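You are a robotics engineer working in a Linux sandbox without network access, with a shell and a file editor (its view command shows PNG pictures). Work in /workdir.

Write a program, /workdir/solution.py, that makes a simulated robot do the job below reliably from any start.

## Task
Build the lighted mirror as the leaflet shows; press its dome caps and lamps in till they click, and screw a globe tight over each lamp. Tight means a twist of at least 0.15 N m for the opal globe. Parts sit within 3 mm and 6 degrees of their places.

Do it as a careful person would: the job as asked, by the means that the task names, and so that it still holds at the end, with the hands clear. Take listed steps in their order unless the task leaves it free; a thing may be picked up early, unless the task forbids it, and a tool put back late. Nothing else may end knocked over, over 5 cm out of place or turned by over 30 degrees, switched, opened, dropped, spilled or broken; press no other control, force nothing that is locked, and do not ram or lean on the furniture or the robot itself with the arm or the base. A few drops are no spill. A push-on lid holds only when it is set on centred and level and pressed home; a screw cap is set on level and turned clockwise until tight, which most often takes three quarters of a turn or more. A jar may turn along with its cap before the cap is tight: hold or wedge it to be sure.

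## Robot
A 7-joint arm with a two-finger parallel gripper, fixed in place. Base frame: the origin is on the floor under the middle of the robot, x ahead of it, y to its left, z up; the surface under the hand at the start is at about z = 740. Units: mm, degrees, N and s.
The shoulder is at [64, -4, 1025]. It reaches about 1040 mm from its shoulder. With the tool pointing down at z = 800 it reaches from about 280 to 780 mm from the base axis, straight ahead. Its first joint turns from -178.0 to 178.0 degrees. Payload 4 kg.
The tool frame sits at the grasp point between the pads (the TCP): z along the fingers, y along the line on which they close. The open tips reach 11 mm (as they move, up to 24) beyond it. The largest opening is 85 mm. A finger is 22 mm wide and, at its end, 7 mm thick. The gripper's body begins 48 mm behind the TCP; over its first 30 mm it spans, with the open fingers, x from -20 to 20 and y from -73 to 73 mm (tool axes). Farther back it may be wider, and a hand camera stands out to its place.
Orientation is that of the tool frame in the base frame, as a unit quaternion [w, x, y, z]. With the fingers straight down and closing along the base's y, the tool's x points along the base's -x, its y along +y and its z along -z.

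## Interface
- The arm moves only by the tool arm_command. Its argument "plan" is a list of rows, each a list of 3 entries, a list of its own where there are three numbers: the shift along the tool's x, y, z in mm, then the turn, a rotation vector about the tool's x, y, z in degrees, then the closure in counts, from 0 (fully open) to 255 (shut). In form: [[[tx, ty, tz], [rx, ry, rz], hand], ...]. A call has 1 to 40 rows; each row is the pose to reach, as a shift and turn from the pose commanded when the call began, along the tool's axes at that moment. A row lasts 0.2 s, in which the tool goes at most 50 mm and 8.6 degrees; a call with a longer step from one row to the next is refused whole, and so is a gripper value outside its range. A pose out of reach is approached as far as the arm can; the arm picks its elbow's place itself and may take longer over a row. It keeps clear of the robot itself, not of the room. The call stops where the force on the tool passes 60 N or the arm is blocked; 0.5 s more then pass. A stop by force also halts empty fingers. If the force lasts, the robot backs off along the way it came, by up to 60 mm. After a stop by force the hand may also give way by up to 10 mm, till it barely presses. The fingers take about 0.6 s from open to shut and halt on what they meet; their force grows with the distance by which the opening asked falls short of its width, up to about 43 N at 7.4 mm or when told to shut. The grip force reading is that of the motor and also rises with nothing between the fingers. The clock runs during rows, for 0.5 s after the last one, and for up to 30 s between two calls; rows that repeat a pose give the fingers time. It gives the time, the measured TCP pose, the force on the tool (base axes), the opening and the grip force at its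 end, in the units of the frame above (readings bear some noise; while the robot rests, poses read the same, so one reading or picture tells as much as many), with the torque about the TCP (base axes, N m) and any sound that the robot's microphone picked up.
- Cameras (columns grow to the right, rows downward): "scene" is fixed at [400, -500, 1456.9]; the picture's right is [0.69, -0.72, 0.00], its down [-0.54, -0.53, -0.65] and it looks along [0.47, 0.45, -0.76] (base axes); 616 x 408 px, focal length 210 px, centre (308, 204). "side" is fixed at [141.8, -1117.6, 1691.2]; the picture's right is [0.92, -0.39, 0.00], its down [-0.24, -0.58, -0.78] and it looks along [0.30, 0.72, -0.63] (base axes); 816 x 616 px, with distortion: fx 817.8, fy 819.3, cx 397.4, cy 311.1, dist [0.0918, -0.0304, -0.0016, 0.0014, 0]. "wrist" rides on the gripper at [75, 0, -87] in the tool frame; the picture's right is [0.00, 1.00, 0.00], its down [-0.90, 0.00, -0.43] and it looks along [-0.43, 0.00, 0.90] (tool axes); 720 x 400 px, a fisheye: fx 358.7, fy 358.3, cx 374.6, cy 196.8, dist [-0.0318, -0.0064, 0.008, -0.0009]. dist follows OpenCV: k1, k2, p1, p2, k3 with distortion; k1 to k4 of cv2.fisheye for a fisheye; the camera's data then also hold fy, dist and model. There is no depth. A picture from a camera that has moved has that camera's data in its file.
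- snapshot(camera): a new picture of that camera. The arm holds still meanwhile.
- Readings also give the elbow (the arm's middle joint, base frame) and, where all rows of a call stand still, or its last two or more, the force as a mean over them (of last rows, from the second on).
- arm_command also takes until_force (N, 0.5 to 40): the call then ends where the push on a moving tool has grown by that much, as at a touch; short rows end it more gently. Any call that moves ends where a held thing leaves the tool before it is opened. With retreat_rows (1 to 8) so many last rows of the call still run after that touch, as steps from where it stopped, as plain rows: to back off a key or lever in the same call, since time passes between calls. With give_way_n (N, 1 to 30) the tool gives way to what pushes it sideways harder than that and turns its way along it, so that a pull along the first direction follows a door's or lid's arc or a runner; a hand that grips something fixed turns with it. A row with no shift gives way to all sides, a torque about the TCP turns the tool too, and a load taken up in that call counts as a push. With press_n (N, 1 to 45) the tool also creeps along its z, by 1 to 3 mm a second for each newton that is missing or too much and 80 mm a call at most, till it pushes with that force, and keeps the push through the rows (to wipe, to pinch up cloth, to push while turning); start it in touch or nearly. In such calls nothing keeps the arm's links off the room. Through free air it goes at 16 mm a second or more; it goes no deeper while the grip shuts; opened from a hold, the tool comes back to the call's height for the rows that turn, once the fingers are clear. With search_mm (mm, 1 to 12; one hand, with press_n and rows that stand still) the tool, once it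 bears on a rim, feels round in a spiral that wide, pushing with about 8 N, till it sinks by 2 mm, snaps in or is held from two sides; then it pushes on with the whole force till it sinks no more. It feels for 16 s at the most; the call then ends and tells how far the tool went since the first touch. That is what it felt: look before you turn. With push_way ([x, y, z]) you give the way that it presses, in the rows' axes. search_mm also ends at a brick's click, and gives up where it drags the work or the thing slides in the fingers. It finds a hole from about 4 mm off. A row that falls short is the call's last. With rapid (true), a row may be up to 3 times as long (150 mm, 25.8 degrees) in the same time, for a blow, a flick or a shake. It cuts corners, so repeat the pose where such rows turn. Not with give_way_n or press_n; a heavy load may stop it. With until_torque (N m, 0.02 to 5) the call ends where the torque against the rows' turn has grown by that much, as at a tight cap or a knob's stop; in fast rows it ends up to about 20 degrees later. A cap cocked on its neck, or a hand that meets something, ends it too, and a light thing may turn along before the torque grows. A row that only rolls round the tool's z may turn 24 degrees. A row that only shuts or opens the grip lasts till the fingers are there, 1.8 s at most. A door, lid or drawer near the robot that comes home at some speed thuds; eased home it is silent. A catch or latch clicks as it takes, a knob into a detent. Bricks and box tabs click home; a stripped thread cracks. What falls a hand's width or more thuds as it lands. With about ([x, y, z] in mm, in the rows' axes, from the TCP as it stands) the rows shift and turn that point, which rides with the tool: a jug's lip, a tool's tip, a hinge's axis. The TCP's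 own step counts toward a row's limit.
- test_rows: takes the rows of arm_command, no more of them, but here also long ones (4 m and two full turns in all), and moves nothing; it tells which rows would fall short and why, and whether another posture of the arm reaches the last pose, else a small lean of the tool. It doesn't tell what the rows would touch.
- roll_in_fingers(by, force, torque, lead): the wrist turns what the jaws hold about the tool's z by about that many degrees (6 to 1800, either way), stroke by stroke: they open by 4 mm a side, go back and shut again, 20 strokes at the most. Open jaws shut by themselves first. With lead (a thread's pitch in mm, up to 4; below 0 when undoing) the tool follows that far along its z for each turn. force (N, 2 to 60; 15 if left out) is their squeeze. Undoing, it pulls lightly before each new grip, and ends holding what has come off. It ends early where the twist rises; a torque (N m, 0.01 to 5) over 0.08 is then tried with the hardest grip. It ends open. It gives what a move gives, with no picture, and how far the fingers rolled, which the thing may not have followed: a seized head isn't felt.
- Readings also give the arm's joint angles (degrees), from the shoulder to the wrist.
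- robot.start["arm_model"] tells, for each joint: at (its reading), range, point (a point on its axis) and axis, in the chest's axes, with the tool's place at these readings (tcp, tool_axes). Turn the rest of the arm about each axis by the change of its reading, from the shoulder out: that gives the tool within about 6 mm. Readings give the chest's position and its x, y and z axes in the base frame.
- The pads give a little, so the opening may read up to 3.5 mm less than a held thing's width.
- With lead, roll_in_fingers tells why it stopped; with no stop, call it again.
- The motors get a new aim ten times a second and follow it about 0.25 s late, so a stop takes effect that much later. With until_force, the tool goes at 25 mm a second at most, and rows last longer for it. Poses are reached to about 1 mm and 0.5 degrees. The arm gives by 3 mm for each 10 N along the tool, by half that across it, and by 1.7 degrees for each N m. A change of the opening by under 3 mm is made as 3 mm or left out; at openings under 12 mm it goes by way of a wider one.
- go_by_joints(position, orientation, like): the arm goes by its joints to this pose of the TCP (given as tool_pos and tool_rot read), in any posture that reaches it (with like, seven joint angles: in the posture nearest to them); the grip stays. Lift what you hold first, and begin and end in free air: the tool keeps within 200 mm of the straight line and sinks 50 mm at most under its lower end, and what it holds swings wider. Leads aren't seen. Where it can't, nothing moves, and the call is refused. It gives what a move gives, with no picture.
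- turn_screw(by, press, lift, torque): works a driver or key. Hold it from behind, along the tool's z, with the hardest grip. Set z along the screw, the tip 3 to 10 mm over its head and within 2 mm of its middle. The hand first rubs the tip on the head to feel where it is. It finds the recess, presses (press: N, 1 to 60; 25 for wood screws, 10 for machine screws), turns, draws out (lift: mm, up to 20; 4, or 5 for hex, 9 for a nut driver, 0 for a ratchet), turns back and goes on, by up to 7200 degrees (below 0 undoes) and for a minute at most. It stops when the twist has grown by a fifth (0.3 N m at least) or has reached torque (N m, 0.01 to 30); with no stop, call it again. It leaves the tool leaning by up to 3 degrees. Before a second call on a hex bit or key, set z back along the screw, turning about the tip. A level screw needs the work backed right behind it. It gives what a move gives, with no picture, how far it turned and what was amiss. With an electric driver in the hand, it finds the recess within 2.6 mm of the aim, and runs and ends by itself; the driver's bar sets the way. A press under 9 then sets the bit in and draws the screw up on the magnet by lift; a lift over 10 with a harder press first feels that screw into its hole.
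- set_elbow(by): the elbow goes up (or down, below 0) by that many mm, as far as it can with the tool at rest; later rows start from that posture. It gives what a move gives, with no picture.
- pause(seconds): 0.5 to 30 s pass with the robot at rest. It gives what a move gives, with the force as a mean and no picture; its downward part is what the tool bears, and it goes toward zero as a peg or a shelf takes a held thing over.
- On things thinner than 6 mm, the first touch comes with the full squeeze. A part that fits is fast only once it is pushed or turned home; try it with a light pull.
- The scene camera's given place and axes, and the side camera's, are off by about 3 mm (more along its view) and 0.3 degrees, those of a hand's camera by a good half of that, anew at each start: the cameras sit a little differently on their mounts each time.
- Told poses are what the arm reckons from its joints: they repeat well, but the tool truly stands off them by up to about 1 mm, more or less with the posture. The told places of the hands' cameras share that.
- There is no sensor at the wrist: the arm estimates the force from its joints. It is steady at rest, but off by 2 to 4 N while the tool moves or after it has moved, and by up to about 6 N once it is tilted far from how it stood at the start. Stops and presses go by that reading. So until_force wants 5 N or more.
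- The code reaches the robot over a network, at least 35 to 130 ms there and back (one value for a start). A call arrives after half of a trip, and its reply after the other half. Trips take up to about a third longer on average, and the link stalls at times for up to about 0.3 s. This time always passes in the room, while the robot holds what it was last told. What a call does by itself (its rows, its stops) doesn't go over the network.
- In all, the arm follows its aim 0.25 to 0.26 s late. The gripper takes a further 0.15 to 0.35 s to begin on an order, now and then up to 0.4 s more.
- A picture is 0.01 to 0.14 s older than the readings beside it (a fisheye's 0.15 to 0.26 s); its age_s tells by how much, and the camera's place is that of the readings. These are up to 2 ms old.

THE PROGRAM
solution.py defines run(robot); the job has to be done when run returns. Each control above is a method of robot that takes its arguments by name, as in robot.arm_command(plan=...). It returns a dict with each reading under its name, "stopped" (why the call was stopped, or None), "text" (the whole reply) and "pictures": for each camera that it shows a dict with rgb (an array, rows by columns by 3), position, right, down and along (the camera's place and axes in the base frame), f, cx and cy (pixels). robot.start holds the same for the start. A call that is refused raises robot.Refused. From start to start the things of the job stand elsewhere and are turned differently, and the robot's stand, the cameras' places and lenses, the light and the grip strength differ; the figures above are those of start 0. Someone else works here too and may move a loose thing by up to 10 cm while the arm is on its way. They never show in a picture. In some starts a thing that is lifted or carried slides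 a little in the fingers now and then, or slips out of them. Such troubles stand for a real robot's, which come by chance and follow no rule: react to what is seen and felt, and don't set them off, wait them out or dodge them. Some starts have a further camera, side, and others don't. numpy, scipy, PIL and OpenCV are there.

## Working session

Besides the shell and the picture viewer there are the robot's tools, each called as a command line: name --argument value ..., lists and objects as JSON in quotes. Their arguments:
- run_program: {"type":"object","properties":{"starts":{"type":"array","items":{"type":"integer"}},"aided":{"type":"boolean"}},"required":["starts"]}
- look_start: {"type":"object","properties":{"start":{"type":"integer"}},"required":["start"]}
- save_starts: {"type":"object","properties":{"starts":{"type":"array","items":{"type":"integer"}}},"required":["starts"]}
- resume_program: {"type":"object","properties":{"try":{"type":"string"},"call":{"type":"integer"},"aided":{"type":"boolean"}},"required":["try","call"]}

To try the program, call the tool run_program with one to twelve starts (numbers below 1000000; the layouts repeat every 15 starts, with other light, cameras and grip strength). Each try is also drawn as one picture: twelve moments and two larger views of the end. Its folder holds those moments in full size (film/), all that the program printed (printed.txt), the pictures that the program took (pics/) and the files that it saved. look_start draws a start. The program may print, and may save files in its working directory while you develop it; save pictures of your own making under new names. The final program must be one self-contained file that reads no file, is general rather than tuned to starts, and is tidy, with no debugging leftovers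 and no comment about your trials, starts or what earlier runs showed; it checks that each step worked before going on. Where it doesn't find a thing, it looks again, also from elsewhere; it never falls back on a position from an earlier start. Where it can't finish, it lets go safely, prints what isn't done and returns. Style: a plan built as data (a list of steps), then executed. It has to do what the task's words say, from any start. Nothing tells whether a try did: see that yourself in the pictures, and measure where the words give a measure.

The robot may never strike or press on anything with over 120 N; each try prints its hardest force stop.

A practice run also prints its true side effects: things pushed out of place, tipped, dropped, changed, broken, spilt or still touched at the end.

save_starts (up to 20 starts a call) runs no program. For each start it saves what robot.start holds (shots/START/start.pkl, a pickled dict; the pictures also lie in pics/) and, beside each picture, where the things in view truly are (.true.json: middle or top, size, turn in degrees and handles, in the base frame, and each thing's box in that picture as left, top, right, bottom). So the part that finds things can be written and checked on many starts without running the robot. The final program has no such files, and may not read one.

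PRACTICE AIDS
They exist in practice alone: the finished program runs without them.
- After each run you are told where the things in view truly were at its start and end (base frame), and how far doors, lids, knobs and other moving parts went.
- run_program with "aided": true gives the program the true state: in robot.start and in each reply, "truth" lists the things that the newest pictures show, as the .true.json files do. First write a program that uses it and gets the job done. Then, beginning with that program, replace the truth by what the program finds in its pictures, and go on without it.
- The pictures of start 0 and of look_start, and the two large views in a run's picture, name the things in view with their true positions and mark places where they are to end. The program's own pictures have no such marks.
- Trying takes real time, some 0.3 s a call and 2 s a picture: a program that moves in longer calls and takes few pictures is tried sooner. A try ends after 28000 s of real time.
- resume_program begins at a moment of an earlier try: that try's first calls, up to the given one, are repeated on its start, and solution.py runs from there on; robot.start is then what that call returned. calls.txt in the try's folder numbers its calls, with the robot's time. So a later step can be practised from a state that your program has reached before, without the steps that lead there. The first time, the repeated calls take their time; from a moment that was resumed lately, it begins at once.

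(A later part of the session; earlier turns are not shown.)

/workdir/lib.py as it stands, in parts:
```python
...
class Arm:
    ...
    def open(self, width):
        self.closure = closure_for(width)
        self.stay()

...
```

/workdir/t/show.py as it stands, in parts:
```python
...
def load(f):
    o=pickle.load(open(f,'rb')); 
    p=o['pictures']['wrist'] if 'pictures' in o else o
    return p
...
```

```bash
cd /workdir && cat src/30_things.py src/35_table.py
```

```text
# ---------------------------------------------------------------- the things of the job

FRAME_BODY = Edged(np.vstack([slab(np.subtract(FRAME_HALF, inset), z) for inset, z in
                              ((4, 0), (1.2, 1.2), (0, 4), (0, 18), (1.2, 20.8), (4, FRAME_TOP))]), BLUE, 1)
FRAME_PANEL = Edged(slab(PANEL_HALF, FRAME_TOP), BLUE, -1)
FRAME_RINGS = [Edged(turned_shape((16.1, FRAME_TOP), (16.1, 24.2), (8, SOCKET_TOP), count=48) + (*at, 0), BLUE, -1,
                     straight=False) for at in SOCKETS]
PANE_GLASS = Edged(slab(PANE_HALF, 0, PANE_THICK), RED, 0)
PANE_BOSS = turned_shape((BOSS_RADIUS, 0), (BOSS_RADIUS, BOSS_TOP)) + (BOSS_AT, 0, 0)
BOSS_RIM = Edged(turned_shape((BOSS_RADIUS, BOSS_TOP), count=48) + (BOSS_AT, 0, 0), GREEN, 0, straight=False)
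PANE_POINTS = dotted([PANE_GLASS.points], 8)
BOARD_EDGE = Edged(slab(BOARD_HALF, BOARD_TOP), RED, 1)
RACK_BODY = Edged(slab(RACK_HALF, BOARD_TOP, RACK_TOP), BLUE, 1)
LEAFLET_SHEET = Edged(apply(rot_y(LEAFLET_LEAN), box((0,), (-LEAFLET_HALF, LEAFLET_HALF), (0, LEAFLET_LENGTH))), BLUE, 1)


@dataclass(eq=False)
class Kind:
    """A kind of small part. Its axes: z from the middle of its foot toward its top."""
    name: str
    look: Painted
    middle: float       # height of its middle over the foot
    radius: float       # of a ball round the middle that holds it
    contacts: np.ndarray  # where pads can bear on it from the side
    rests: tuple        # tilts at which it lies still, the handiest first
    pitches: tuple      # range of the hand's pitch in which it can be put in
    spins: int          # in how many ways round it goes in
    entry: float        # how far above its seat it first meets the pin or socket
    bare: float         # how much of it, from the foot up, the fingers must leave free
    hover: float        # how far above its seat it is clear to move sideways
    give: tuple         # how far gripping may move it, along and about its axes (y is the line of closing)

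    @cached_property
    def points(self):
        return np.vstack(self.look.pieces)

    def lying(self, centre, heading, tilt):
        """The pose with the middle at centre and the top leaning away from heading."""
        return flat_pose(*centre, heading) @ rot_y(-tilt) @ shift(0, 0, -self.middle)


def on_axis(low, high):
    return np.array([(0, 0, z) for z in np.linspace(low, high, 17)])


CAP = Kind("dome cap",
           Painted([turned_shape((7.9, 0), (7.9, 5), (7.5, 9), (6, 11.5), (3.5, 13.2), (1, 14))], GOLD, shiny=True),
           middle=7.0, radius=11.0, contacts=on_axis(1, 9), rests=(0, 90, 180), pitches=(-16, 16), spins=24,
           entry=8.0, bare=2.2, hover=22.0, give=())
LAMP = Kind("capsule lamp",
            Painted([turned_shape((7.12, 10), (7.12, 29.6), (5, 31.7)), box((-6.05, 6.05), (-2.7, 2.7), (0, 10))], WHITE,
                    [(apply(rot_z(a), box((7.12,), (-1.63, 1.63), (z - 1.86, z + 1.86))), rot_z(a)[:3, 0])
                     for a in range(0, 360, 60) for z in (14.6, 20.1, 25.6)]),
            middle=17.0, radius=18.0, contacts=on_axis(12, 29), rests=(90,), pitches=(-46, -15), spins=2,
            entry=8.0, bare=9.0, hover=24.0, give=(0, 0, 3, 0, 0, 30))
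GLOBE = Kind("opal globe",
             Painted([turned_shape(*[(21.5 * math.sin(a), 24.5 + 21.5 * math.cos(a))
                                     for a in np.radians(np.arange(0, 141, 10))], count=36),
                      turned_shape((12.5, 0), (12.5, 9))], WHITE),
             middle=24.5, radius=27.5, contacts=box((-5, 0, 5), (-5, 0, 5), (18.5, 24.5, 30.5)),
             rests=(0, 67, 105, 150), pitches=(-3, 3), spins=24, entry=7.0, bare=9.0, hover=46.0, give=())


@dataclass(eq=False)
class Part:
    kind: Kind
    pose: np.ndarray
    likeness: float = 1.0

    @property
    def centre(self):
        return apply(self.pose, (0, 0, self.kind.middle))

    @property
    def points(self):
        return apply(self.pose, self.kind.points)

    @property
    def bulk(self):
        """Flat-topped bodies that cover it. Low parts count as higher, so that no finger is planned onto one."""
        if self.kind is not GLOBE:
            return [self.points + 6 * UP]
        return [np.vstack([self.points[:, :2].T, np.full(len(self.points), self.centre[2] + 10)]).T] + [
            turned_shape(ring) + self.centre for ring in ((19.5, 16), (15, 22))]

    @property
    def tilt(self):
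        return angle_between(self.pose[:3, 2], UP)

    def axes(self, side=None):
        """Axes at the middle with z along the part, and y toward side or else level."""
        z = self.pose[:3, 2]
        if side is None:
            side = np.cross(UP, z) if abs(z[2]) < 0.99 else self.pose[:3, 1]
        x = np.cross(side, z) / norm(np.cross(side, z))
        axes = shift(*self.centre)
        axes[:3, :3] = np.column_stack([x, np.cross(z, x), z])
        return axes

    def overlaps(self, other):
        return norm(self.centre - other.centre) < 0.36 * (self.kind.radius + other.kind.radius)


def hole_evidence(views, part):
    """Over 0 where the dark hole shows at the foot of a cap or globe, below 0 where it should and doesn't."""
    rings = ((1.0, 0), (5.3, 0)) if part.kind is CAP else ((3.0, 0), (15.0, 30))
    evidence = 0
    for view in views:
        if angle_between(view.eye - part.pose[:3, 3], -part.pose[:3, 2]) < 60:
            hole, body = (view.at(view.rgb[..., RED], apply(part.pose, turned_shape(ring))) for ring in rings)
            evidence += 1 if np.median(hole) < 0.65 * np.percentile(body, 35) else -1
    return np.sign(evidence)


def refine(view, part, axes, slack):
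    """Fits a part whose pose is nearly known; slack is along and about the given axes."""
    kind = part.kind
    patch = Patch(view, kind.look, part.centre, kind.radius + 10)
    rolls = (0, -20, 20, -40, 40) if slack[5] > 20 else (0,)
    pose = min((fit_drawing([patch], part.pose @ rot_z(roll), axes, slack, (4, 3, 2, 1.2, 0.8)) for roll in rolls),
               key=lambda pose: misfit([patch], pose, 0.7) + 0.002 * norm(turn_of(inverse(pose) @ part.pose)))
    patch.behind = patch.surroundings(pose)
    pose = fit_drawing([patch], pose, axes, np.minimum(slack, (1, 1, 1, 2, 2, 5)), (1.2, 0.8))
    return Part(kind, pose, patch.likeness(pose))


def outline_misfit(patches, part):
    """The misfit of a part's outline alone: in each picture it may shift and change its size."""
    total = 0
    for patch in patches:
        axes = shift(*part.centre) @ swing(UP, patch.view.eye - part.centre)
        total += misfit([patch], fit_drawing([patch], part.pose, axes, (3, 3, 40, 0, 0, 0), (1.2, 0.8)), 0.7)
    return total


def measure(kind, views, centre):
    """Finds how a part lies near centre by trying the ways in which it can."""
    patches = [Patch(view, kind.look, centre, kind.radius + 12) for view in views]

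    def best(poses, count, blur):
        return sorted(poses, key=lambda pose: misfit(patches, pose, blur))[:count]

    def fitted(pose, blurs):
        lies = pose[2, 2] < 0.9 and (kind is GLOBE or pose[2, 2] > -0.9)
        slack = 4, 6, 6, 20 * lies, {CAP: 0, LAMP: 6, GLOBE: 20}[kind] * lies, 30 * (kind is LAMP)
        return fit_drawing(patches, pose, Part(kind, pose).axes(), slack, blurs)

    def cost(pose):
        part, lies = Part(kind, pose), pose[2, 2] < 0.9
        bias = 1 if kind is LAMP else 0.3 ** hole_evidence(views, part)
        if kind is CAP:
            return outline_misfit(patches, part) * bias * 1.6 ** lies
        return misfit(patches, pose, 0.7) * bias * 1.1 ** lies

    poses = []
    for tilt in kind.rests:
        if poses:
            centre = Part(kind, poses[0]).centre
        slides = (-8, 0, 8) if kind is LAMP else (0,)
        guesses = [kind.lying(centre, heading, tilt) @ shift(0, 0, slide)
                   for heading in (range(0, 360, 20) if tilt % 180 else [0]) for slide in slides]
        if poses and kind is CAP:
            poses += sorted(guesses, key=cost)[:2]
        else:
            poses += [fitted(pose, (4, 4, 3, 2, 1.5)) for pose in best(guesses, 3, 1.5 if poses else 4)]
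    if kind is LAMP:
        poses = best([pose @ flip @ rot_z(roll) for pose in poses for roll in range(0, 180, 15)
                      for flip in (np.eye(4), shift(0, 0, 41) @ rot_x(180))], 4, 1.5)
    pose = min((fitted(pose, (2, 1.2, 0.7, 0.7)) for pose in poses), key=cost)
    return Part(kind, pose, float(np.mean([patch.likeness(pose) for patch in patches])))
# ---------------------------------------------------------------- the table seen from above

def nearness(tints, tint, radius):
    """1 where tints are this tint, falling to 0 beyond radius."""
    return np.clip(1.5 - np.linalg.norm(tints[..., :2] - np.float32(tint), axis=-1) / radius, 0, 1)


def whiteness(tints):
    return nearness(tints, WHITE, 0.12) * np.clip((tints[..., 2] - 0.55) / 0.2, 0, 1)


def woodness(tints):
    return nearness(tints, (0, 0), 0.1) * (tints[..., 2] > 0)


def spots_of(kind, chart, tints, region, count):
    """The cells of a chart at which its tints best show a lone spot of this kind's colour and size."""
    if kind is CAP:
        return chart.blobs(np.clip(-tints[..., 1] / 0.3, 0, 1) * region, 8, count)
    if kind is LAMP:
        return chart.blobs(cv2.morphologyEx(whiteness(tints), cv2.MORPH_CLOSE, disc(2)) * region, 9, count)
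    return chart.blobs(whiteness(tints) * region, 20, count)


class Chart:
    """A grid laid on the table."""

    def __init__(self, origin, xs, ys, cell):
        self.origin, self.low, self.cell = origin, np.array([xs[0], ys[0]]), cell
        self.to_local = inverse(origin)
        self.level = origin[2, 3]
        xy = np.dstack(np.meshgrid(np.arange(*xs, cell), np.arange(*ys, cell), indexing="ij"))
        self.shape = xy.shape[:2]
        self.ground = apply(origin, np.dstack([xy, np.zeros(self.shape)]))

    def cells(self, points):
        return (apply(self.to_local, points)[..., :2] - self.low) / self.cell

    def at(self, layer, points):
        cells = np.clip(np.rint(self.cells(points)).astype(int), 0, np.subtract(self.shape, 1))
        return layer[cells[..., 0], cells[..., 1]]

    def footprint(self, points, margin=0):
        mask = np.zeros(self.shape, np.uint8)
        corners = np.round(self.cells(points)[:, ::-1] * 16).astype(np.int32)
        cv2.fillConvexPoly(mask, cv2.convexHull(corners), 1, shift=4)
        return (cv2.dilate(mask, disc(round(margin / self.cell))) if margin else mask) > 0

    def mosaic(self, views, heights):
        """Tint and light at these heights over each cell, mostly from the steepest views; 0 where none shows it."""
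        points = self.ground + UP * np.asarray(heights)[..., None]
        total, weights = 0, 0
        for view in views:
            pixels, rays = view.project(points), view.eye - points
            weight = np.maximum(rays[..., 2] / np.linalg.norm(rays, axis=-1), 0) ** 12 * sample(view.clear, pixels)
            total = total + sample(np.dstack([view.tint, view.light]), pixels) * weight[..., None]
            weights = weights + weight
        return (total / np.where(weights > 1e-5, weights, np.inf)[..., None]).astype(np.float32)

    def find_box(self, inside, outside, half, yaws, band=20, rim=10):
        """The box best filled by one layer along its edge and by another round it: its pose and a score up to 1."""
        def mean(layer, kernel):
            return cv2.filter2D(layer.astype(np.float32), -1, kernel / kernel.sum(), borderType=cv2.BORDER_CONSTANT)

        reach = math.ceil((math.hypot(*half) + rim) / self.cell)
        x, y = np.mgrid[-reach:reach + 1, -reach:reach + 1] * self.cell
        found = []
        for yaw in yaws:
            cos, sin = math.cos(math.radians(yaw)), math.sin(math.radians(yaw))
            out = np.maximum(np.abs(x * cos + y * sin) - half[0], np.abs(y * cos - x * sin) - half[1])
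            score = mean(inside, (out < 0) & (out > -band)) + mean(outside, (out > 0) & (out < rim)) - 1
            found.append((float(score.max()), yaw, np.unravel_index(score.argmax(), self.shape)))
        score, yaw, cell = max(found)
        return flat_pose(*self.ground[cell], bearing(self.origin[:3, 0]) + yaw), score

    def blobs(self, layer, radius, count):
        """The places where layer best shows a lone spot of this radius."""
        inner = cv2.GaussianBlur(layer.astype(np.float32), (0, 0), 0.6 * radius / self.cell)
        score = inner - 0.7 * cv2.GaussianBlur(inner, (0, 0), 1.5 * radius / self.cell)
        peaks = np.argwhere((score >= cv2.dilate(score, disc(round(radius / self.cell)))) & (score > 0.08))
        return sorted(map(tuple, peaks), key=lambda cell: -score[cell])[:count]


def levelled(pose, z=None):
    return flat_pose(*pose[:2, 3], pose[2, 3] if z is None else z, bearing(pose[:3, 0]))


def nearest_views(views, point, count):
    return sorted((v for v in views if v.at(v.clear, [point])[0]), key=lambda v: norm(v.eye - point))[:count]


def spot_frame(views, shoulder):
    """Roughly where the frame lies, with x away from the robot; None if the pictures do not show it."""
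    chart = Chart(shift(0, 0, TABLE_GUESS), (-100, 1100), (-900, 900), 4.0)
    pink = nearness(chart.mosaic(views, FRAME_TOP), PINK, 0.12)
    pose, score = chart.find_box(pink, 1 - pink, FRAME_HALF, range(-90, 90, 3), band=25, rim=14)
    if score < 0.45:
        return None
    return pose if np.dot(pose[:3, 0], pose[:3, 3] - shoulder) > 0 else pose @ rot_z(180)


class Table:
    """What is where on the table."""

    def __init__(self, frame):
        self.chart = Chart(levelled(frame), (-420, 480), (-740, 740), 2.0)
        self.frame = frame
        self.pane = self.board = self.ribs = self.rack = self.leaflet = self.inland = None
        self.pane_home = False
        self.loose, self.seated = [], {}
        self.clutter = np.zeros(self.chart.shape, np.float32)

    # -- heights

    def heap(self, bodies):
        """A chart of the heights of convex bodies, each taken as high as its top."""
        heights = np.zeros(self.chart.shape, np.float32)
        for body in bodies:
            covered = self.chart.footprint(body)
            heights[covered] = np.maximum(heights[covered], body[:, 2].max() - self.chart.level)
        return heights

    def flat_things(self):
        things = [(self.frame, slab(FRAME_HALF, FRAME_TOP)), (self.pane, PANE_GLASS.points),
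                  (self.board, BOARD_EDGE.points), (self.rack, BOARD_EDGE.points + (RACK_TO_TRAY, 0, 0))]
        return [apply(pose, points) for pose, points in things if pose is not None]

    def fittings(self):
        things = [(self.pane, PANE_BOSS), (self.rack, RACK_BODY.points),
                  (self.frame, box((-118, -102), (-24, 24), (40,)))]
        things += [(self.frame, turned_shape((radius, top)) + (*at, 0))
                   for at in SOCKETS for radius, top in ((16.1, 24.2), (9.5, SOCKET_TOP))]
        things += [(self.ribs, slab(RIB_HALF, RIB_TOP) + (x, 0, 0)) for x in (-RIB_AT, RIB_AT)]
        things += [(self.rack, turned_shape((8.5, 14.5)) + (RACK_TO_TRAY + x, y, 0)) for x, y in PEGS]
        return [apply(pose, points) for pose, points in things if pose is not None]

    def floor(self):
        return self.heap(self.flat_things())

    def seated_parts(self):
        return [Part(kind, self.frame @ pose) for (kind, _), pose in self.seated.items()]

    def relief(self, *but):
        """The heights of everything but these parts."""
        parts = [body for part in self.loose + self.seated_parts() if part not in but for body in part.bulk]
        return Relief(self.chart, np.maximum(self.heap(self.flat_things() + self.fittings() + parts), self.clutter))

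    def grounded(self, part):
        """The part's pose with a small error in height taken out, so that it rests on what is under it."""
        gap = (part.points[:, 2] - self.chart.level - self.chart.at(self.floor(), part.points)).min()
        return raised(part.pose, -np.clip(gap, -2, 4) if gap < 7 else -1)

    def move_frame(self, frame):
        self.frame = levelled(frame, self.chart.level)
        if self.pane_home:
            self.pane = self.frame @ shift(0, 0, FRAME_TOP)

    def leaflet_bodies(self):
        """Points on the leaflet's foot plate and on the sheet that leans back from its front."""
        if self.leaflet is None:
            return []
        across = np.linspace(-LEAFLET_HALF, LEAFLET_HALF, 9)
        return [apply(self.leaflet, box(np.linspace(0, LEAFLET_FOOT, 9), across, (0,))),
                apply(self.leaflet @ rot_y(LEAFLET_LEAN), box((0,), across, np.linspace(0, LEAFLET_LENGTH, 9)))]

    # -- reading the pictures

    def fit_frame(self, views, held=()):
        """The frame's pose in these pictures, and the share of its outline that fits."""
        covers = [part.points for part in self.seated_parts()] + list(held)
        pieces = [FRAME_BODY] + FRAME_RINGS + ([] if self.pane_home else [FRAME_PANEL])
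        slack = np.array([4, 4, 2, 0.3, 0.3, 2])
        return fit_edges([view.without(covers) for view in views], pieces, self.frame, slack, (8, 4, 2, 2))

    def read(self, views, wanted):
        """Finds everything anew in pictures of the whole table; wanted tells how many parts of each kind lie loose."""
        chart = self.chart
        wood, high = woodness(chart.mosaic(views, 0)), chart.mosaic(views, 20)
        top = self.find_top(wood)
        self.read_frame(views, high)
        self.read_leaflet(views, wood, top & ~chart.footprint(apply(self.frame, slab(FRAME_HALF, 0)), 2))
        views = [view.without(self.leaflet_bodies()) for view in views]
        stand = self.leaflet_heights()
        if not self.pane_home:
            self.read_pane(views, high, top & (stand == 0))
        self.read_rack(views, high, top & (stand == 0))
        floor = self.floor()
        near = chart.mosaic(views, floor + 7)
        cloth = self.cloth_heights(views, top & (near[..., 0] < CLOTH_RED))
        walls = ndimage.maximum_filter1d(top, 61, axis=0, origin=-30) == 0     # none on the robot's side
        self.inland = shrunk(top, 35)
        self.clutter = np.maximum.reduce([stand, cloth, 600.0 * walls]).astype(np.float32)
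        free = shrunk(top, 8) & (near[..., 2] > 0) & (stand == 0) & (cloth < 20)
        covers = self.fittings() + ([] if self.pane_home else [apply(self.pane, PANE_GLASS.points)])
        free &= cv2.dilate(self.heap(covers), disc(1)) < 17
        self.read_parts(views, wanted, floor, free, near)
        free &= cv2.dilate(cloth, disc(6)) == 0
        for part in self.loose:
            free &= ~chart.footprint(part.points, 10)
        odd = free & (cv2.dilate(floor, disc(4)) < 12) & (nearness(near, (0, 0), 0.16) < 0.3)
        odd = cv2.morphologyEx(odd.astype(np.uint8), cv2.MORPH_OPEN, disc(2))
        self.clutter = np.maximum(self.clutter, odd * (floor + 22))

    @staticmethod
    def find_top(wood):
        labels, _ = ndimage.label(cv2.morphologyEx((wood > 0.5).astype(np.uint8), cv2.MORPH_OPEN, disc(4)))
        sizes = np.bincount(labels.ravel())
        cells = np.argwhere((labels > 0) & (sizes[labels] > 0.15 * sizes[1:].max()))
        return cv2.fillConvexPoly(np.zeros(wood.shape, np.uint8), cv2.convexHull(cells[:, ::-1].copy()), 1) > 0

    def cloth_heights(self, views, blue):
        """How high the cloth can be: a point is on it only where no picture shows the wood behind it."""
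        heights = np.zeros(self.chart.shape, np.float32)
        cells = np.argwhere(cv2.morphologyEx(blue.astype(np.uint8), cv2.MORPH_OPEN, disc(2)))
        if len(cells):
            area = tuple(slice(low, high + 1) for low, high in zip(cells.min(0), cells.max(0)))
            wood = [view.clear * (view.tint[..., 0] > CLOTH_RED / 2).astype(np.float32) for view in views]
            for level in range(5, 50, 5):
                points = self.chart.ground[area] + level * UP
                hidden = [sample(layer, view.project(points)) < 0.5 for view, layer in zip(views, wood)]
                heights[area][blue[area] & np.all(hidden, 0)] = level + 3
        return cv2.morphologyEx(heights, cv2.MORPH_OPEN, disc(1))

    def leaflet_heights(self):
        if self.leaflet is None:
            return np.zeros(self.chart.shape)
        x, y, _ = np.moveaxis(apply(inverse(self.leaflet), self.chart.ground), -1, 0)
        lean = math.radians(LEAFLET_LEAN)
        heights = np.clip(x / math.tan(lean) + 5, 5, LEAFLET_LENGTH * math.cos(lean) + 5)
        return heights * ((x > -2) & (x < LEAFLET_FOOT) & (np.abs(y) < LEAFLET_HALF + 2))

    def read_leaflet(self, views, wood, region):
        """Finds the middle of the leaflet's front edge; x points back from there."""
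        rough, score = self.chart.find_box((1 - wood) * region, wood, (50, LEAFLET_HALF), range(-12, 13), band=50)
        if score > 0.3:
            near = nearest_views([view for view in views if view.eye[2] > self.chart.level + 290], rough[:3, 3], 6)
            pose, _ = max((fit_edges(near, [LEAFLET_SHEET], rough @ shift(-50, y, 0),
                                     np.array([9, 9, 0.1, 0.02, 0.5, 3]), (9, 5, 3, 2)) for y in range(-36, 37, 12)),
                          key=lambda result: result[1])
            self.leaflet = levelled(pose, self.chart.level)

    def read_frame(self, views, tints):
        pink = nearness(tints, PINK, 0.12)
        rough, score = self.chart.find_box(pink, 1 - pink, FRAME_HALF, range(-40, 41, 2), band=25)
        if score < 0.4:
            raise Trouble("the frame is not in sight")
        near = nearest_views(views, rough[:3, 3], 3)
        switch = box((-110,), (-16, -12, 12, 16), (FRAME_TOP,))
        self.frame = min((rough, rough @ rot_z(180)),
                         key=lambda pose: np.mean([v.at(v.rgb[..., RED], apply(pose, switch)) for v in near]))
        self.move_frame(self.fit_frame(near)[0])

    def read_pane(self, views, tints, region):
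        """Finds the pane, on its board or on whatever else it may lie, and which way round its boss is."""
        chart = self.chart
        plain = np.maximum(woodness(tints), nearness(tints, PINK, 0.07))
        grey = (1 - plain) * (tints[..., 0] > CLOTH_RED) * region
        rough, score = chart.find_box(grey, plain, PANE_HALF, range(-90, 90, 3), band=40)
        if score < 0.3:
            raise Trouble("the pane is not in sight")
        near = nearest_views(views, rough[:3, 3], 3)
        fits = [self.fit_pane(near, raised(rough, z), 8) for z in (RIB_TOP, 0, BOARD_TOP, FRAME_TOP, PIN_TOP)]
        pane = max(fits, key=lambda result: result[1] + 0.1 * (result is fits[0]))[0]
        as_is, turned = (fit_edges(near, [BOSS_RIM], pose, np.repeat([0.3, 0.05], 3), (2,))[1]
                         for pose in (pane, pane @ rot_z(180)))
        self.pane = pane @ rot_z(180 * (turned > as_is + 0.1))
        if self.ribs is None:
            self.ribs = levelled(self.pane, chart.level)
            guesses = [self.ribs @ shift(x, y, 0) for x in (-16, 0, 16) for y in range(-48, 49, 16)]
            pose, fit = max((fit_edges(near[:2], [BOARD_EDGE], guess, np.array([9, 9, 0.3, 0.05, 0.05, 3]), (9, 4, 2))
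                             for guess in guesses), key=lambda result: result[1])
            self.board = levelled(pose, chart.level) if fit > 0.3 else None

    def read_rack(self, views, tints, region):
        chart = self.chart
        rough, score = chart.find_box(whiteness(tints) * region, woodness(tints), RACK_HALF, range(-30, 31, 2))
        if score > 0.35:
            pose, _ = fit_edges(nearest_views(views, rough[:3, 3], 3),
                                [RACK_BODY, Edged(BOARD_EDGE.points + (RACK_TO_TRAY, 0, 0), RED, 1)], rough,
                                np.array([4, 4, 0.5, 0.05, 0.05, 2]), (5, 3, 2))
            self.rack = levelled(pose, chart.level)

    @staticmethod
    def fit_pane(views, guess, slack=5.0):
        """The pane's pose and the share of its outline that fits. Height and tilt change only on good evidence."""
        (flat, flat_fit), (free, free_fit) = (
            fit_edges(views, [PANE_GLASS], guess, np.array([slack, slack, dz, tilt, tilt, 3]), (14, 8, 4, 2, 2))
            for dz, tilt in ((0.02, 0.01), (slack, 2)))
        return (free, free_fit) if free_fit > flat_fit + 0.2 else (flat, flat_fit)

    def read_parts(self, views, wanted, floor, free, near):
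        """Tries where parts were last seen and the spots in each kind's colour, and keeps what looks most like them."""
        chart, before, self.loose = self.chart, self.loose, []
        glass = chart.footprint(apply(self.pane, PANE_GLASS.points))
        for kind, tints in ((GLOBE, chart.mosaic(views, floor + 24)), (LAMP, near), (CAP, near)):
            relief, found = self.relief(), []
            for part in self.loose + self.seated_parts():
                free = free & ~chart.footprint(part.points, 4)
            cells = [cell for region, more in ((free & ~glass, 8), (free & glass, 3))
                     for cell in spots_of(kind, chart, tints, region, wanted[kind] + more)]
            centres = [part.centre for part in before if part.kind is kind and part.likeness > 0.7]
            centres += [chart.ground[cell] + UP * (floor[cell] + (24 if kind is GLOBE else 7)) for cell in cells]
            if kind is GLOBE:
                centres += [apply(self.frame, (*at, SOCKET_TOP + 24)) for at in SOCKETS
                            if (LAMP, at) in self.seated and (GLOBE, at) not in self.seated]
            for centre in centres:
                sure = [part for part in found if part.likeness > 0.75]
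                seeing = nearest_views([v for v in views if relief.shows(v.eye, centre + 7 * UP)], centre, 3)
                if not seeing or len(sure) >= wanted[kind] or any(norm(p.centre - centre) < 7 for p in sure):
                    continue
                part = measure(kind, self.uncluttered(seeing, centre), centre)
                part.likeness -= 0.15 * (len(seeing) == 1)
                if part.likeness > 0.35 and norm(part.centre - centre) < kind.radius and not self.taken(part):
                    found.append(part)
                    found = [p for p in found if not any(p.overlaps(q) and p.likeness < q.likeness for q in found)]
            self.loose += sorted(found, key=lambda part: -part.likeness)[:wanted[kind]]

    def taken(self, seen, but=None):
        """Whether another part is known to be where this one is seen."""
        seated = [part for part in self.seated_parts() if part.kind is seen.kind or part.kind is GLOBE]
        return any(seen.overlaps(other) for other in self.loose + seated if other is not but)

    def measure_again(self, part, views):
        """The part as close pictures show it; where it fits badly, the spots of its colour near by are tried too."""
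        views = self.uncluttered(views, part.centre)
        found = [measure(part.kind, views, part.centre)]
        if found[0].likeness < 0.8:
            chart = Chart(shift(*part.centre), (-50, 50), (-50, 50), 2.0)
            cells = spots_of(part.kind, chart, chart.mosaic(views, 0), 1, 2)
            found += [measure(part.kind, views, chart.ground[cell]) for cell in cells]
        return max(found, key=lambda seen: seen.likeness - self.taken(seen, but=part))

    def uncluttered(self, views, centre):
        """The views without the things that hide the part at centre or might be taken for a piece of it."""
        bodies = self.leaflet_bodies() + [part.points for part in self.loose + self.seated_parts()
                                          if part.kind is GLOBE and norm(part.centre - centre) > 22]
        if self.rack is not None:
            bodies.append(apply(self.rack, dotted([RACK_BODY.points], 12)))
        views = [view.without(bodies) for view in views]
        for view in views:
            view.clear[ndimage.binary_dilation(view.tint[..., 0] < CLOTH_RED, iterations=2)] = 0
        if self.pane is not None and np.all(np.abs(apply(inverse(self.pane), centre)[:2]) < PANE_HALF):
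            views = [view.on_mirror(apply(self.pane, PANE_GLASS.points)) for view in views]
        return views


class Relief:
    """The heights of things on the table, to keep the hand clear of them."""

    def __init__(self, chart, heights):
        self.chart, self.heights = chart, heights + np.float32(chart.level)
        self.grown = {0: self.heights}

    def at(self, points, margin=0):
        """The height of the highest thing within margin of each point."""
        cells = round(margin / self.chart.cell)
        if cells not in self.grown:
            self.grown[cells] = cv2.dilate(self.heights, disc(cells))
        return self.chart.at(self.grown[cells], points)

    def shows(self, eye, point):
        """Whether nothing stands between the eye and a small thing."""
        ray = point + (eye - point) * np.linspace(0.03, 1, 80)[:, None]
        return bool(np.all(ray[:, 2] > self.at(ray) - 3))

    def lack(self, poses, points, margin):
        """By how much each pose would have to rise for these points of it to clear everything."""
        placed = points @ poses[:, :3, :3].transpose(0, 2, 1) + poses[:, None, :3, 3]
        return (self.at(placed, margin) - placed[..., 2]).max(1)

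    def hand_lack(self, poses, width, margin):
        tips, rest = hand_points(round(width))
        return np.maximum(self.lack(poses, tips, margin), self.lack(poses, rest, margin + 4) + 3)
```

```bash
cd /workdir && cat t/dev.py t/devjob.py t/short.py t/lg.sh t/g1.py; (timeout 500 python3 -m t.g1 g 016_start10 016_start14 2>&1 | tail -30)
```

```text
import pickle, time
np.set_printoptions(precision=2,suppress=True,linewidth=200)
LOG=open('log.txt','w',buffering=1)
def log(*a): print(*a,file=LOG)
class Spy:
    """logs the calls and keeps the pictures"""
    def __init__(s,robot): s.r=robot; s.start=robot.start; s.Refused=robot.Refused; s.n=0; s.last=robot.start; s.t0=time.time(); s.tag=''; s.truth=robot.start.get('truth')
    def __getattr__(s,name):
        def f(**k):
            s.n+=1; t=time.time()
            try: o=getattr(s.r,name)(**k)
            except s.Refused as e: s.n-=1; log('REFUSED',name,e); raise
            if name=='snapshot':
                p=dict(o['pictures'][k['camera']]); rgb=p.pop('rgb')
                cv2.imwrite('v%04d.png'%s.n,np.ascontiguousarray(rgb[:,:,::-1]))
                pickle.dump(dict(picture=p,truth=o.get('truth'),tag=s.tag,state={a:b for a,b in s.last.items() if a not in('pictures','truth')}),open('v%04d.pkl'%s.n,'wb'))
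                s.truth=o.get('truth'); log('#%d snap %s'%(s.n,s.tag))
            elif name=='test_rows':
                if 'short' in o['text']: log('!!! #%d test'%s.n,o['text'])
            elif 'tool_pos' in o:
                s.last=o
                std=('time','tool_pos','tool_rot','force','wrist_torque','width','gripper_force','joint angles','elbow','chest','joints allow','mean force')
                extra=[l.replace("the force on the tool changed by as much as was asked; the commanded pose now lies on the row's line, as far along as the tool got",'TOUCH') for l in o['text'].split('\n') if not l.startswith(std)]
                log('#%d'%s.n,name[:4],len(k.get('plan',[])),{a:b for a,b in k.items() if a not in('plan','position','orientation','like','push_way')} or '','t',o['time'],'r%.0f'%(time.time()-s.t0),o['tool_pos'],'F',o['force'],'Tz',o['wrist_torque'][2],'w',o['width'],'j',[round(j) for j in o['joint angles']],*extra)
            return o
        return f
CAM=shift(75.2,0,-87.5)@np.array([[0,-.9024,-.4309,0],[1,0,0,0],[0,-.4309,.9024,0],[0,0,0,1]])
def aimed(pt,dist,heading,pitch):
    R=hand_turn(heading,pitch); c=R@CAM
    return shift(*(np.array(pt,float)-dist*c[:3,2]-c[:3,3]))@R
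import sys,traceback,inspect as _insp
_run=run
B=None
def loc(p): return apply(inverse(B.table.frame),p).round(1)
def truth_near(c,name=''):
    ts=[t for t in (B.arm.robot.truth or []) if name in t['name']]
    if not ts: return ''
    t=min(ts,key=lambda t:norm(t['centre']-c)); return 'dTRUE %s tilt %s yaw %s'%((c-t['centre']).round(1),t['tilt'],t['yaw'])
def hook(owner,name,after=None,before=None):
    f=getattr(owner,name) if owner is not None else globals()[name]
    static=owner is not None and isinstance(_insp.getattr_static(owner,name),staticmethod)
    def g(*a,**k):
        if before: before(*a,**k)
        r=f(*a,**k)
        if after: after(r,*a,**k)
        return r
    if owner is None: globals()[name]=g
    else: setattr(owner,name,staticmethod(g) if static else g)
def _init(r,s,robot):
    global B; B=s
def dpart(p): return '%s %s tilt %.1f like %.2f %s'%(p.kind.name,loc(p.centre),p.tilt,p.likeness,truth_near(p.centre,p.kind.name))
def dhold(h): return 'hold %s alpha %.1f skew %.1f roll %.1f'%(apply(h.pose,(0,0,h.kind.middle)).round(2),h.pitch,math.degrees(math.asin(h.pose[1,2])),wrap(math.degrees(math.atan2(h.pose[1,0],h.pose[1,1])),180))
def dtool(t): return 'at %s head %d pitch %d'%(loc(t[:3,3]),wrap(bearing(t[:3,1])+90-bearing(B.table.frame[:3,0])),math.degrees(math.asin(t[2,0])))
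def _read(r,T,views,wanted):
    log('= table',T.frame[:3,3].round(1),[(k.name,sum(p.kind is k for p in T.loose),n) for k,n in wanted.items()],[n for n in('pane','board','rack','leaflet') if getattr(T,n) is None],'mount',B.arm.camera.mount[:3,3].round(2),'weak',[(p.kind.name,loc(p.centre),round(p.likeness,2)) for p in T.loose if p.likeness<.7])
    pickle.dump(dict(vars(B.arm.camera)),open('cam.pk','wb'))
def tag(t):
    def f(s,*a,**k): s.arm.robot.tag=t
    return f
hook(Builder,'__init__',_init)
hook(Table,'read',_read)
hook(Builder,'find_frame',None,tag('first')); hook(Builder,'survey',None,tag('survey')); hook(Builder,'lay_pane',None,tag('pane'))
hook(Builder,'inspect',lambda r,s,p:(log('= inspected',dpart(p)),tag('hover')(s)),lambda s,p:tag('part %s %d %d %d'%(p.kind.name.split()[1],*p.centre))(s))
def held_truth(s):
    h=s.hold; T=s.arm.pose; c=apply(T@h.pose,(0,0,{CAP:7,LAMP:16,GLOBE:23}.get(h.kind,11)))
    ts=[t for t in (s.arm.robot.truth or []) if (h.kind.name if h.kind else 'pane') in t['name']]
    if not ts: return
    t=min(ts,key=lambda t:norm(t['centre']-c))
    if norm(t['centre']-c)<30: log('= truth-hold in tool axes',((t['centre']-c)@T[:3,:3]).round(1),'tilt %s (mine %.1f) yaw %s (mine %.1f)'%(t['tilt'],angle_between((T@h.pose)[:3,2],UP),t['yaw'],bearing((T@h.pose)[:3,0])))
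def _look(r,a):
    if B.hold is not None:
        held_truth(B)
        if B.hold.kind: pickle.dump((B.hold.kind.name,B.hold.pose,B.hold.width),open('h%04d.pk'%(a.robot.n),'wb'))
hook(Arm,'look',_look)
hook(Builder,'look_at_hold',lambda r,s:log('= held',dhold(s.hold)),lambda s:tag('held')(s))
hook(None,'refine',lambda r,v,p,side,slack:log('= refine',dpart(r),'moved',(r.centre-p.centre).round(1)))
def _grasp(r,s,part,relief,to_use=True,limit=0):
    if sys._getframe(2).f_code.co_name=='take': log('= grasp %.2f'%r.cost,r.tool is not None and '%s open %d %s %s'%(dtool(r.tool),r.opening,dhold(r.hold),r.hold.ready))
hook(Planner,'grasp',_grasp)
hook(Planner,'resting_place',lambda r,*a:log('= rest %.2f'%r.cost,dtool(r.tool)))
hook(Table,'fit_frame',lambda r,T,*a,**k:log('= frame fit %.2f'%r[1],(inverse(T.frame)@r[0])[:3,3].round(2),turn_of(inverse(T.frame)@r[0]).round(2),truth_near(r[0][:3,3],'frame')))
hook(Table,'fit_pane',lambda r,v,g,*a,**k:log('= pane fit %.2f'%r[1],(inverse(g)@r[0])[:3,3].round(2),turn_of(inverse(g)@r[0]).round(2),truth_near(r[0][:3,3],'pane')))
hook(Builder,'present',lambda r,s:log('= present',r[0][1],dtool(r[2])))
hook(Arm,'lower',lambda r,s,g,*a,**k:log('= lowered %.1f'%r,(s.pose[:2,3]-g[:2,3]).round(1)))
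hook(Planner,'raking',lambda r,*a:log('= rake %.2f'%r.cost,dtool(r.tool),r.place))
hook(Builder,'twist',lambda r,*a:log('= twist %.0f'%r))
hook(Builder,'carry_out',None,lambda s,a,k:log('=== STEP',a.__name__,k and k.name,'call',s.arm.robot.n))
def _trouble(s,*a):
    Exception.__init__(s,*a); log('!!! TROUBLE',*a)
Trouble.__init__=_trouble
def run(robot):
    robot=Spy(robot)
    try: _run(robot)
    except Exception: log(traceback.format_exc()); raise
PLAN[:]=[PLAN[0],PLAN[1],PLAN[5],PLAN[11]]
ATTEMPTS=2
#!/bin/bash
# t/lg.sh RUN from to : log lines between calls
awk -v a=${2:-0} -v b=${3:-99999} '/^#/{n=substr($1,2)+0} n>=a && n<=b' /workdir/runs/$1/log.txt | grep -v '^#[0-9]* snap ' | sed -e 's/ Tz [-0-9.]*//;s/, /,/g;s/ arm_//;s/  */ /g;s/stopped: //' -e "s/'until_force'/uf/" | cut -c1-${W:-210}
from t.m3 import *
import types,os
def fake_arm(d):
    st=pickle.load(open('shots/0/start.pkl','rb')); a=Arm(types.SimpleNamespace(start=st)); a.camera=camera_of(d); return a
def describe(g,T):
    if g.tool is None: return 'NONE'
    p=math.degrees(math.asin(g.tool[2,0])); h=wrap(bearing(g.tool[:3,1])+90-bearing(T.frame[:3,0]))
    return 'c %.2f head %d pitch %d open %.0f sq %d alpha %d rdy %d in-tool %s'%(g.cost,h,p,g.opening,g.hold.square,g.hold.pitch,g.hold.ready,apply(g.hold.pose,(0,0,g.hold.kind.middle)).round(1))
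def table(d):
    f=d+'/table.pk'; K={k.name:k for k in(CAP,LAMP,GLOBE)}
    if not os.path.exists(f):
        T,vs,t=read(d); L=[(p.kind.name,p.pose,p.likeness) for p in T.loose]; T.loose=[]; pickle.dump((T,L),open(f,'wb'))
    T,L=pickle.load(open(f,'rb')); T.loose=[Part(K[n],p,l) for n,p,l in L]; T.pane_home=True; T.move_frame(T.frame)
    for p in T.loose: p.pose=T.grounded(p)
    return T
if __name__=='__main__':
  for d in sys.argv[2:]:
    print(d); d='runs/'+d; T=table(d); a=fake_arm(d); P=Planner(a,T); I=inverse(T.frame)
    for p in list(T.loose):
        if p.kind.name.split()[1][0] not in sys.argv[1]: continue
        T.seated={(LAMP,at):flat_pose(*at,SEAT_HEIGHT,90) for at in SOCKETS} if p.kind is GLOBE else {}
        t=time.time(); r=T.relief(p); g=P.grasp(p,r); t1=time.time()-t; s=''
        if g.tool is not None and not g.hold.ready:
            a.aim=g.tool; t=time.time(); s=P.resting_place(g.hold,True,p.centre); s='| rest %.2f %s %.1fs'%(s.cost,apply(I,s.tool[:3,3]).round(),time.time()-t)
        print(p.kind.name[-5:],apply(I,p.centre).round(),'t%d'%p.tilt,describe(g,T),'%.1fs'%t1,s,flush=True)
016_start10
globe [-44. 466.  24.] t0 c 0.22 head 59 pitch 0 open 61 sq 1 alpha 0 rdy 1 in-tool [ 0.  -0.   8.9] 0.2s 
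globe [  5. 369.  32.] t0 c 0.06 head 29 pitch 0 open 61 sq 1 alpha 0 rdy 1 in-tool [-0.  -0.   8.9] 0.1s 
globe [237. 367.  24.] t54 c 0.19 head 16 pitch 52 open 61 sq 1 alpha -1 rdy 1 in-tool [-0.9  0.   7.7] 0.0s 
globe [177. 267.  26.] t44 c 0.11 head 7 pitch 44 open 61 sq 1 alpha 0 rdy 1 in-tool [-1.1  0.   7.8] 0.0s 
globe [270. 226.  25.] t49 c 15.25 head -40 pitch 44 open 61 sq 0 alpha 0 rdy 0 in-tool [ 0.7  0.  10.2] 0.1s | rest 4.15 [-205. -321.   32.] 0.4s
globe [  5. 295.  32.] t0 c 0.00 head 29 pitch 0 open 61 sq 1 alpha 0 rdy 1 in-tool [-0.  -0.   8.9] 0.1s 
016_start14
globe [ 73. 273.  32.] t0 c 0.03 head 78 pitch 0 open 61 sq 1 alpha 0 rdy 1 in-tool [0.  0.  8.9] 0.1s 
globe [ -8. 293.  32.] t0 c 0.00 head 33 pitch 0 open 61 sq 1 alpha 0 rdy 1 in-tool [ 0.  -0.   8.9] 0.1s 
globe [-13. 367.  35.] t19 c 0.09 head 144 pitch -22 open 61 sq 1 alpha -2 rdy 1 in-tool [-0.7 -0.   9.2] 0.0s 
globe [237. 281.  25.] t54 c 14.05 head -25 pitch 59 open 53 sq 0 alpha 9 rdy 0 in-tool [ 0.9  0.  10.4] 0.2s | rest 5.98 [-164. -247.   29.] 0.2s
globe [-260.  318.   24.] t0 c 0.02 head -71 pitch 0 open 61 sq 1 alpha 0 rdy 1 in-tool [0.  0.  8.9] 0.1s 
globe [229. 214.  23.] t61 NONE 0.1s 
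```

```bash
cd /workdir && ls -la runs/016_start10/table.pk runs/016_start14/table.pk; cat t/m3.py; python3 - <<'E'
import json,glob
for s in (10,14):
    f=glob.glob('shots/%d/pics/*scene*.true.json'%s)
    print(s,f)
    if f:
        d=json.load(open(f[0]))
        for t in (d if isinstance(d,list) else d.get('things',d)):
            if 'globe' in t['name'] or 'frame' in t['name']: print(t['name'],t.get('centre'),t.get('tilt'),t.get('yaw'))
E
```

```text
-rw-r--r-- 1 agent agent 9661752 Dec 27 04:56 runs/016_start10/table.pk
-rw-r--r-- 1 agent agent 9661752 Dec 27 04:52 runs/016_start14/table.pk
from t.data import *
import time
def chart_image(T,views):
    ch=T.chart; P=ch.ground+UP*(T.floor()+5)[...,None]; acc=0;W=1e-9
    for v in views:
        px=v.project(P); d=v.eye-P; w=np.maximum(d[...,2]/np.linalg.norm(d,axis=2),0)**20*sample(v.clear,px)
        acc=acc+sample(v.rgb,px)*w[...,None]; W=W+w
    im=np.clip(acc/W[...,None]*1.3,0,255).astype(np.uint8); h=T.relief().heights-ch.level
    im=cv2.resize(im,None,fx=2,fy=2,interpolation=cv2.INTER_CUBIC); H=cv2.resize(h,None,fx=2,fy=2,interpolation=cv2.INTER_NEAREST)
    e=(cv2.dilate(H,np.ones((2,2)))-cv2.erode(H,np.ones((2,2))))>5; im[e]=(255,0,0)
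    im=np.ascontiguousarray(im[::-1,::-1])
    for p in T.loose:
        c=ch.cells(p.centre)*2; cv2.putText(im,'%s %.2f t%d'%(p.kind.name.split()[1][0],p.likeness,p.tilt),(int(im.shape[1]-c[1])+10,int(im.shape[0]-c[0])),0,.45,(0,255,0))
    return im
def read(d):
    import os
    vs=views(d,"survey")[:9 if "015_" in d else 12]; t=time.time()
    F=spot_frame(views(d,'first')[:1] or vs[:3],np.array([60,0,1025])); T=Table(F); T.read(vs,{CAP:4,LAMP:6,GLOBE:6}); 
    return T,vs,time.time()-t
if __name__=='__main__':
    ims=[]
    for d in sys.argv[1:]:
        T,vs,t=read('runs/'+d); print(d,'%.1f s'%t,[sum(p.kind is k for p in T.loose) for k in(CAP,LAMP,GLOBE)]); I=inverse(T.frame)
        for n in('pane','board','rack','leaflet'):
            p=getattr(T,n); print('  ',n,None if p is None else ((I@p)[:3,3].round(1),turn_of(I@p).round(1)),end='')
        print(); truth=[t for v in vs for t in v.truth or []]
        if truth:
          for p in T.loose:
            t=min(truth,key=lambda t:norm(t['centre']-p.centre)); 
            print('  ',p.kind.name[-5:],apply(I,p.centre).round(),'%.2f tilt %d'%(p.likeness,p.tilt),(p.centre-t['centre']).round(1) if norm(p.centre-t['centre'])<15 else '',t['tilt'], round(wrap(bearing(-p.pose[:3,2])-t['yaw'])) if p.kind is LAMP else '')
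        ims.append(chart_image(T,vs))
    sheet(ims,1,'v/a.png')
10 ['shots/10/pics/000_scene.true.json']
mirror frame [600.0, -5.0, 757.0] 0 -90.0
opal globe [605.0, 364.0, 771.0] 0 -90.0
opal globe [605.0, 290.0, 771.0] 0 -90.0
opal globe [870.0, 221.0, 763.0] 0 142.0
opal globe [837.0, 362.0, 763.0] 0 -116.0
14 ['shots/14/pics/000_scene.true.json']
mirror frame [597.0, -103.0, 757.0] 0 -93.0
opal globe [605.0, 264.0, 771.0] 0 -90.0
opal globe [605.0, 190.0, 771.0] 0 -90.0
opal globe [838.0, 99.0, 761.0] 67 27.0
opal globe [849.0, 165.0, 763.0] 0 -30.0
```

```bash
cd /workdir && for s in 10 14; do echo == $s; grep -n "TROUBLE\|STEP\|= table\|inspected opal\|= rake" runs/016_start$s/log.txt | cut -c1-220 | awk '/screw_on/{f=1} f' | head -70; done
```

```text
== 10
667:=== STEP screw_on opal globe call 541
672:= inspected opal globe [  4.5 295.8  32.5] tilt 0.0 like 0.98 dTRUE [-0.3 -0.2  1.5] tilt 0 yaw -92.0
733:=== STEP screw_on opal globe call 593
738:= inspected opal globe [  5.2 369.2  32.5] tilt 0.0 like 1.00 dTRUE [-0.3 -0.1  1.5] tilt 0 yaw -90.0
803:=== STEP screw_on opal globe call 647
808:= inspected opal globe [-40.5 466.1  24.5] tilt 0.0 like 0.99 dTRUE [-280.6   98.9    1.5] tilt 0 yaw -116.0
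869:=== STEP screw_on opal globe call 700
874:= inspected opal globe [178.  267.1  24.5] tilt 0.0 like 1.00 dTRUE [-93.5  41.    1.5] tilt 0 yaw 142.0
898:= inspected opal globe [-157.9  282.2   24.5] tilt 0.0 like 0.99 dTRUE [-240.4  167.6  -24.5] tilt 0 yaw 3.0
962:=== STEP screw_on opal globe call 776
967:= inspected opal globe [240.3 364.3  24.5] tilt 0.0 like 1.00 dTRUE [-0.6 -0.3  1.5] tilt 0 yaw -116.0
993:= inspected opal globe [-157.   281.5   24.5] tilt 0.0 like 0.99 dTRUE [-0.4  0.1  1.5] tilt 0 yaw -42.0
1063:=== STEP screw_on opal globe call 855
1068:= inspected opal globe [273.6 222.   24.5] tilt 0.0 like 1.00 dTRUE [-0.8  0.   1.5] tilt 0 yaw 142.0
1070:!!! TROUBLE no room for the fingers round the opal globe
1105:= table [599.7  -4.1 740. ] [('dome cap', 0, 0), ('capsule lamp', 0, 0), ('opal globe', 1, 1)] [] mount [ 73.78   1.08 -88.26] weak []
1110:= inspected opal globe [271.1 224.1  24.5] tilt 0.0 like 0.99 dTRUE [ 0.  -0.1  1.5] tilt 0 yaw 142.0
1112:!!! TROUBLE no room for the fingers round the opal globe
1141:= table [598.5  -3.7 740. ] [('dome cap', 0, 0), ('capsule lamp', 0, 0), ('opal globe', 1, 1)] [] mount [ 73.78   1.08 -88.26] weak []
1146:= inspected opal globe [271.3 224.7  24.5] tilt 0.0 like 0.97 dTRUE [-0.2  0.   1.5] tilt 0 yaw 142.0
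1148:!!! TROUBLE no room for the fingers round the opal globe
1181:= table [598.8  -3.8 740. ] [('dome cap', 0, 0), ('capsule lamp', 0, 0), ('opal globe', 1, 1)] [] mount [ 73.78   1.08 -88.26] weak []
1186:= inspected opal globe [271.3 224.4  24.5] tilt 0.0 like 1.00 dTRUE [-0.3 -0.   1.5] tilt 0 yaw 142.0
1188:!!! TROUBLE no room for the fingers round the opal globe
1217:= table [599.5  -4.1 740. ] [('dome cap', 0, 0), ('capsule lamp', 0, 0), ('opal globe', 1, 1)] [] mount [ 73.78   1.08 -88.26] weak []
1223:= inspected opal globe [270.8 223.9  24.5] tilt 0.0 like 1.00 dTRUE [-0.5 -0.3  1.5] tilt 0 yaw 142.0
1225:!!! TROUBLE no room for the fingers round the opal globe
1258:= table [599.1  -3.9 740. ] [('dome cap', 0, 0), ('capsule lamp', 0, 0), ('opal globe', 1, 1)] [] mount [ 73.78   1.08 -88.26] weak []
1263:= inspected opal globe [270.5 225.1  24.5] tilt 0.0 like 1.00 dTRUE [-0.1 -0.2  1.5] tilt 0 yaw 142.0
1265:!!! TROUBLE no room for the fingers round the opal globe
1294:= table [599.1  -3.7 740. ] [('dome cap', 0, 0), ('capsule lamp', 0, 0), ('opal globe', 1, 1)] [] mount [ 73.78   1.08 -88.26] weak []
1299:= inspected opal globe [272.7 223.3  21.5] tilt 67.0 like 0.98 dTRUE [ 1.3 -0.7 -1.5] tilt 0 yaw 142.0
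1301:!!! TROUBLE no room for the fingers round the opal globe
1334:= table [599.4  -3.8 740. ] [('dome cap', 0, 0), ('capsule lamp', 0, 0), ('opal globe', 1, 1)] [] mount [ 73.78   1.08 -88.26] weak []
1339:= inspected opal globe [272.1 223.   24.5] tilt 0.0 like 1.00 dTRUE [ 0.6 -0.8  1.5] tilt 0 yaw 142.0
1341:!!! TROUBLE no room for the fingers round the opal globe
== 14
645:=== STEP screw_on opal globe call 530
651:= inspected opal globe [ -7.7 292.2  32.5] tilt 0.0 like 0.98 dTRUE [ 0.6 -1.   1.5] tilt 0 yaw -90.0
712:=== STEP screw_on opal globe call 583
717:= inspected opal globe [-12.4 365.2  32.5] tilt 0.0 like 0.99 dTRUE [ 0.9 -1.   1.5] tilt 0 yaw -90.0
778:=== STEP screw_on opal globe call 635
783:= inspected opal globe [-257.8  318.3   24.5] tilt 0.0 like 0.99 dTRUE [-493.7   63.9    1.5] tilt 0 yaw -30.0
843:=== STEP screw_on opal globe call 688
848:= inspected opal globe [ 72.9 272.5  32.5] tilt 0.0 like 0.98 dTRUE [-163.7    0.1    9.5] tilt 0 yaw -30.0
911:=== STEP screw_on opal globe call 742
916:= inspected opal globe [237.2 280.9  24.5] tilt 0.0 like 1.00 dTRUE [ 0.2 -1.1  1.5] tilt 0 yaw -30.0
945:= inspected opal globe [-154.2 -242.4   24.5] tilt 0.0 like 0.98 dTRUE [-0.  -0.7  1.5] tilt 0 yaw 60.0
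1012:=== STEP screw_on opal globe call 823
1017:= inspected opal globe [229.6 212.   24.5] tilt 0.0 like 0.72 dTRUE [-0.8 -2.5  3.5] tilt 67 yaw 27.0
1025:!!! TROUBLE the fingers met something beside the opal globe
1060:= table [ 596.3 -103.   740. ] [('dome cap', 0, 0), ('capsule lamp', 0, 0), ('opal globe', 1, 1)] [] mount [ 75.31  -1.07 -90.09] weak []
1065:= inspected opal globe [229.  212.6  22.2] tilt 67.1 like 0.75 dTRUE [-0.9 -2.9  1.2] tilt 67 yaw 27.0
1067:= rake 8.56 at [224.5 214.9  68.4] head -26 pitch 29 [-12.5   21.65   0.  ]
1077:= inspected opal globe [219.5 212.7  22.9] tilt 68.3 like 0.66 dTRUE [-0.4 -3.2  1.9] tilt 90 yaw 79.0
1079:= rake 3.81 at [215.  215.   69.2] head -26 pitch 29 [12.5  21.65  0.  ]
1089:= inspected opal globe [221.9 223.9  24.6] tilt 0.0 like 0.63 dTRUE [-0.3 -4.2  2.6] tilt 90 yaw 78.0
1094:!!! TROUBLE the opal globe is not where it was
1123:= table [ 595.7 -102.7  740. ] [('dome cap', 0, 0), ('capsule lamp', 0, 0), ('opal globe', 1, 1)] [] mount [ 75.31  -1.07 -90.09] weak []
1129:= inspected opal globe [283.  184.4  23.4] tilt 67.0 like 0.59 dTRUE [ 57.9 -47.1   1.4] tilt 90 yaw 78.0
1131:!!! TROUBLE no room for the fingers round the opal globe
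1161:= table [ 597.  -102.8  740. ] [('dome cap', 0, 0), ('capsule lamp', 0, 0), ('opal globe', 1, 1)] [] mount [ 75.31  -1.07 -90.09] weak []
1167:= inspected opal globe [219.9 226.5  24.5] tilt 0.0 like 0.81 dTRUE [-1.7 -1.1  2.5] tilt 90 yaw 78.0
1196:= inspected opal globe [-165.3 -242.1   24.5] tilt 0.0 like 0.87 dTRUE [ 0.2 -0.1  2.5] tilt 90 yaw 164.0
1218:!!! TROUBLE the globe does not go over the lamp
1256:= table [ 596.1 -103.2  740. ] [('dome cap', 0, 0), ('capsule lamp', 0, 0), ('opal globe', 1, 1)] [] mount [ 75.31  -1.07 -90.09] weak []
1261:= inspected opal globe [-154.  -242.    21.5] tilt 69.4 like 0.97 dTRUE [ 0.9 -1.6  0.5] tilt 90 yaw -166.0
1286:= inspected opal globe [-241.6 -325.6   24.5] tilt 0.0 like 1.00 dTRUE [-0.5 -0.8  1.5] tilt 0 yaw -70.0
```

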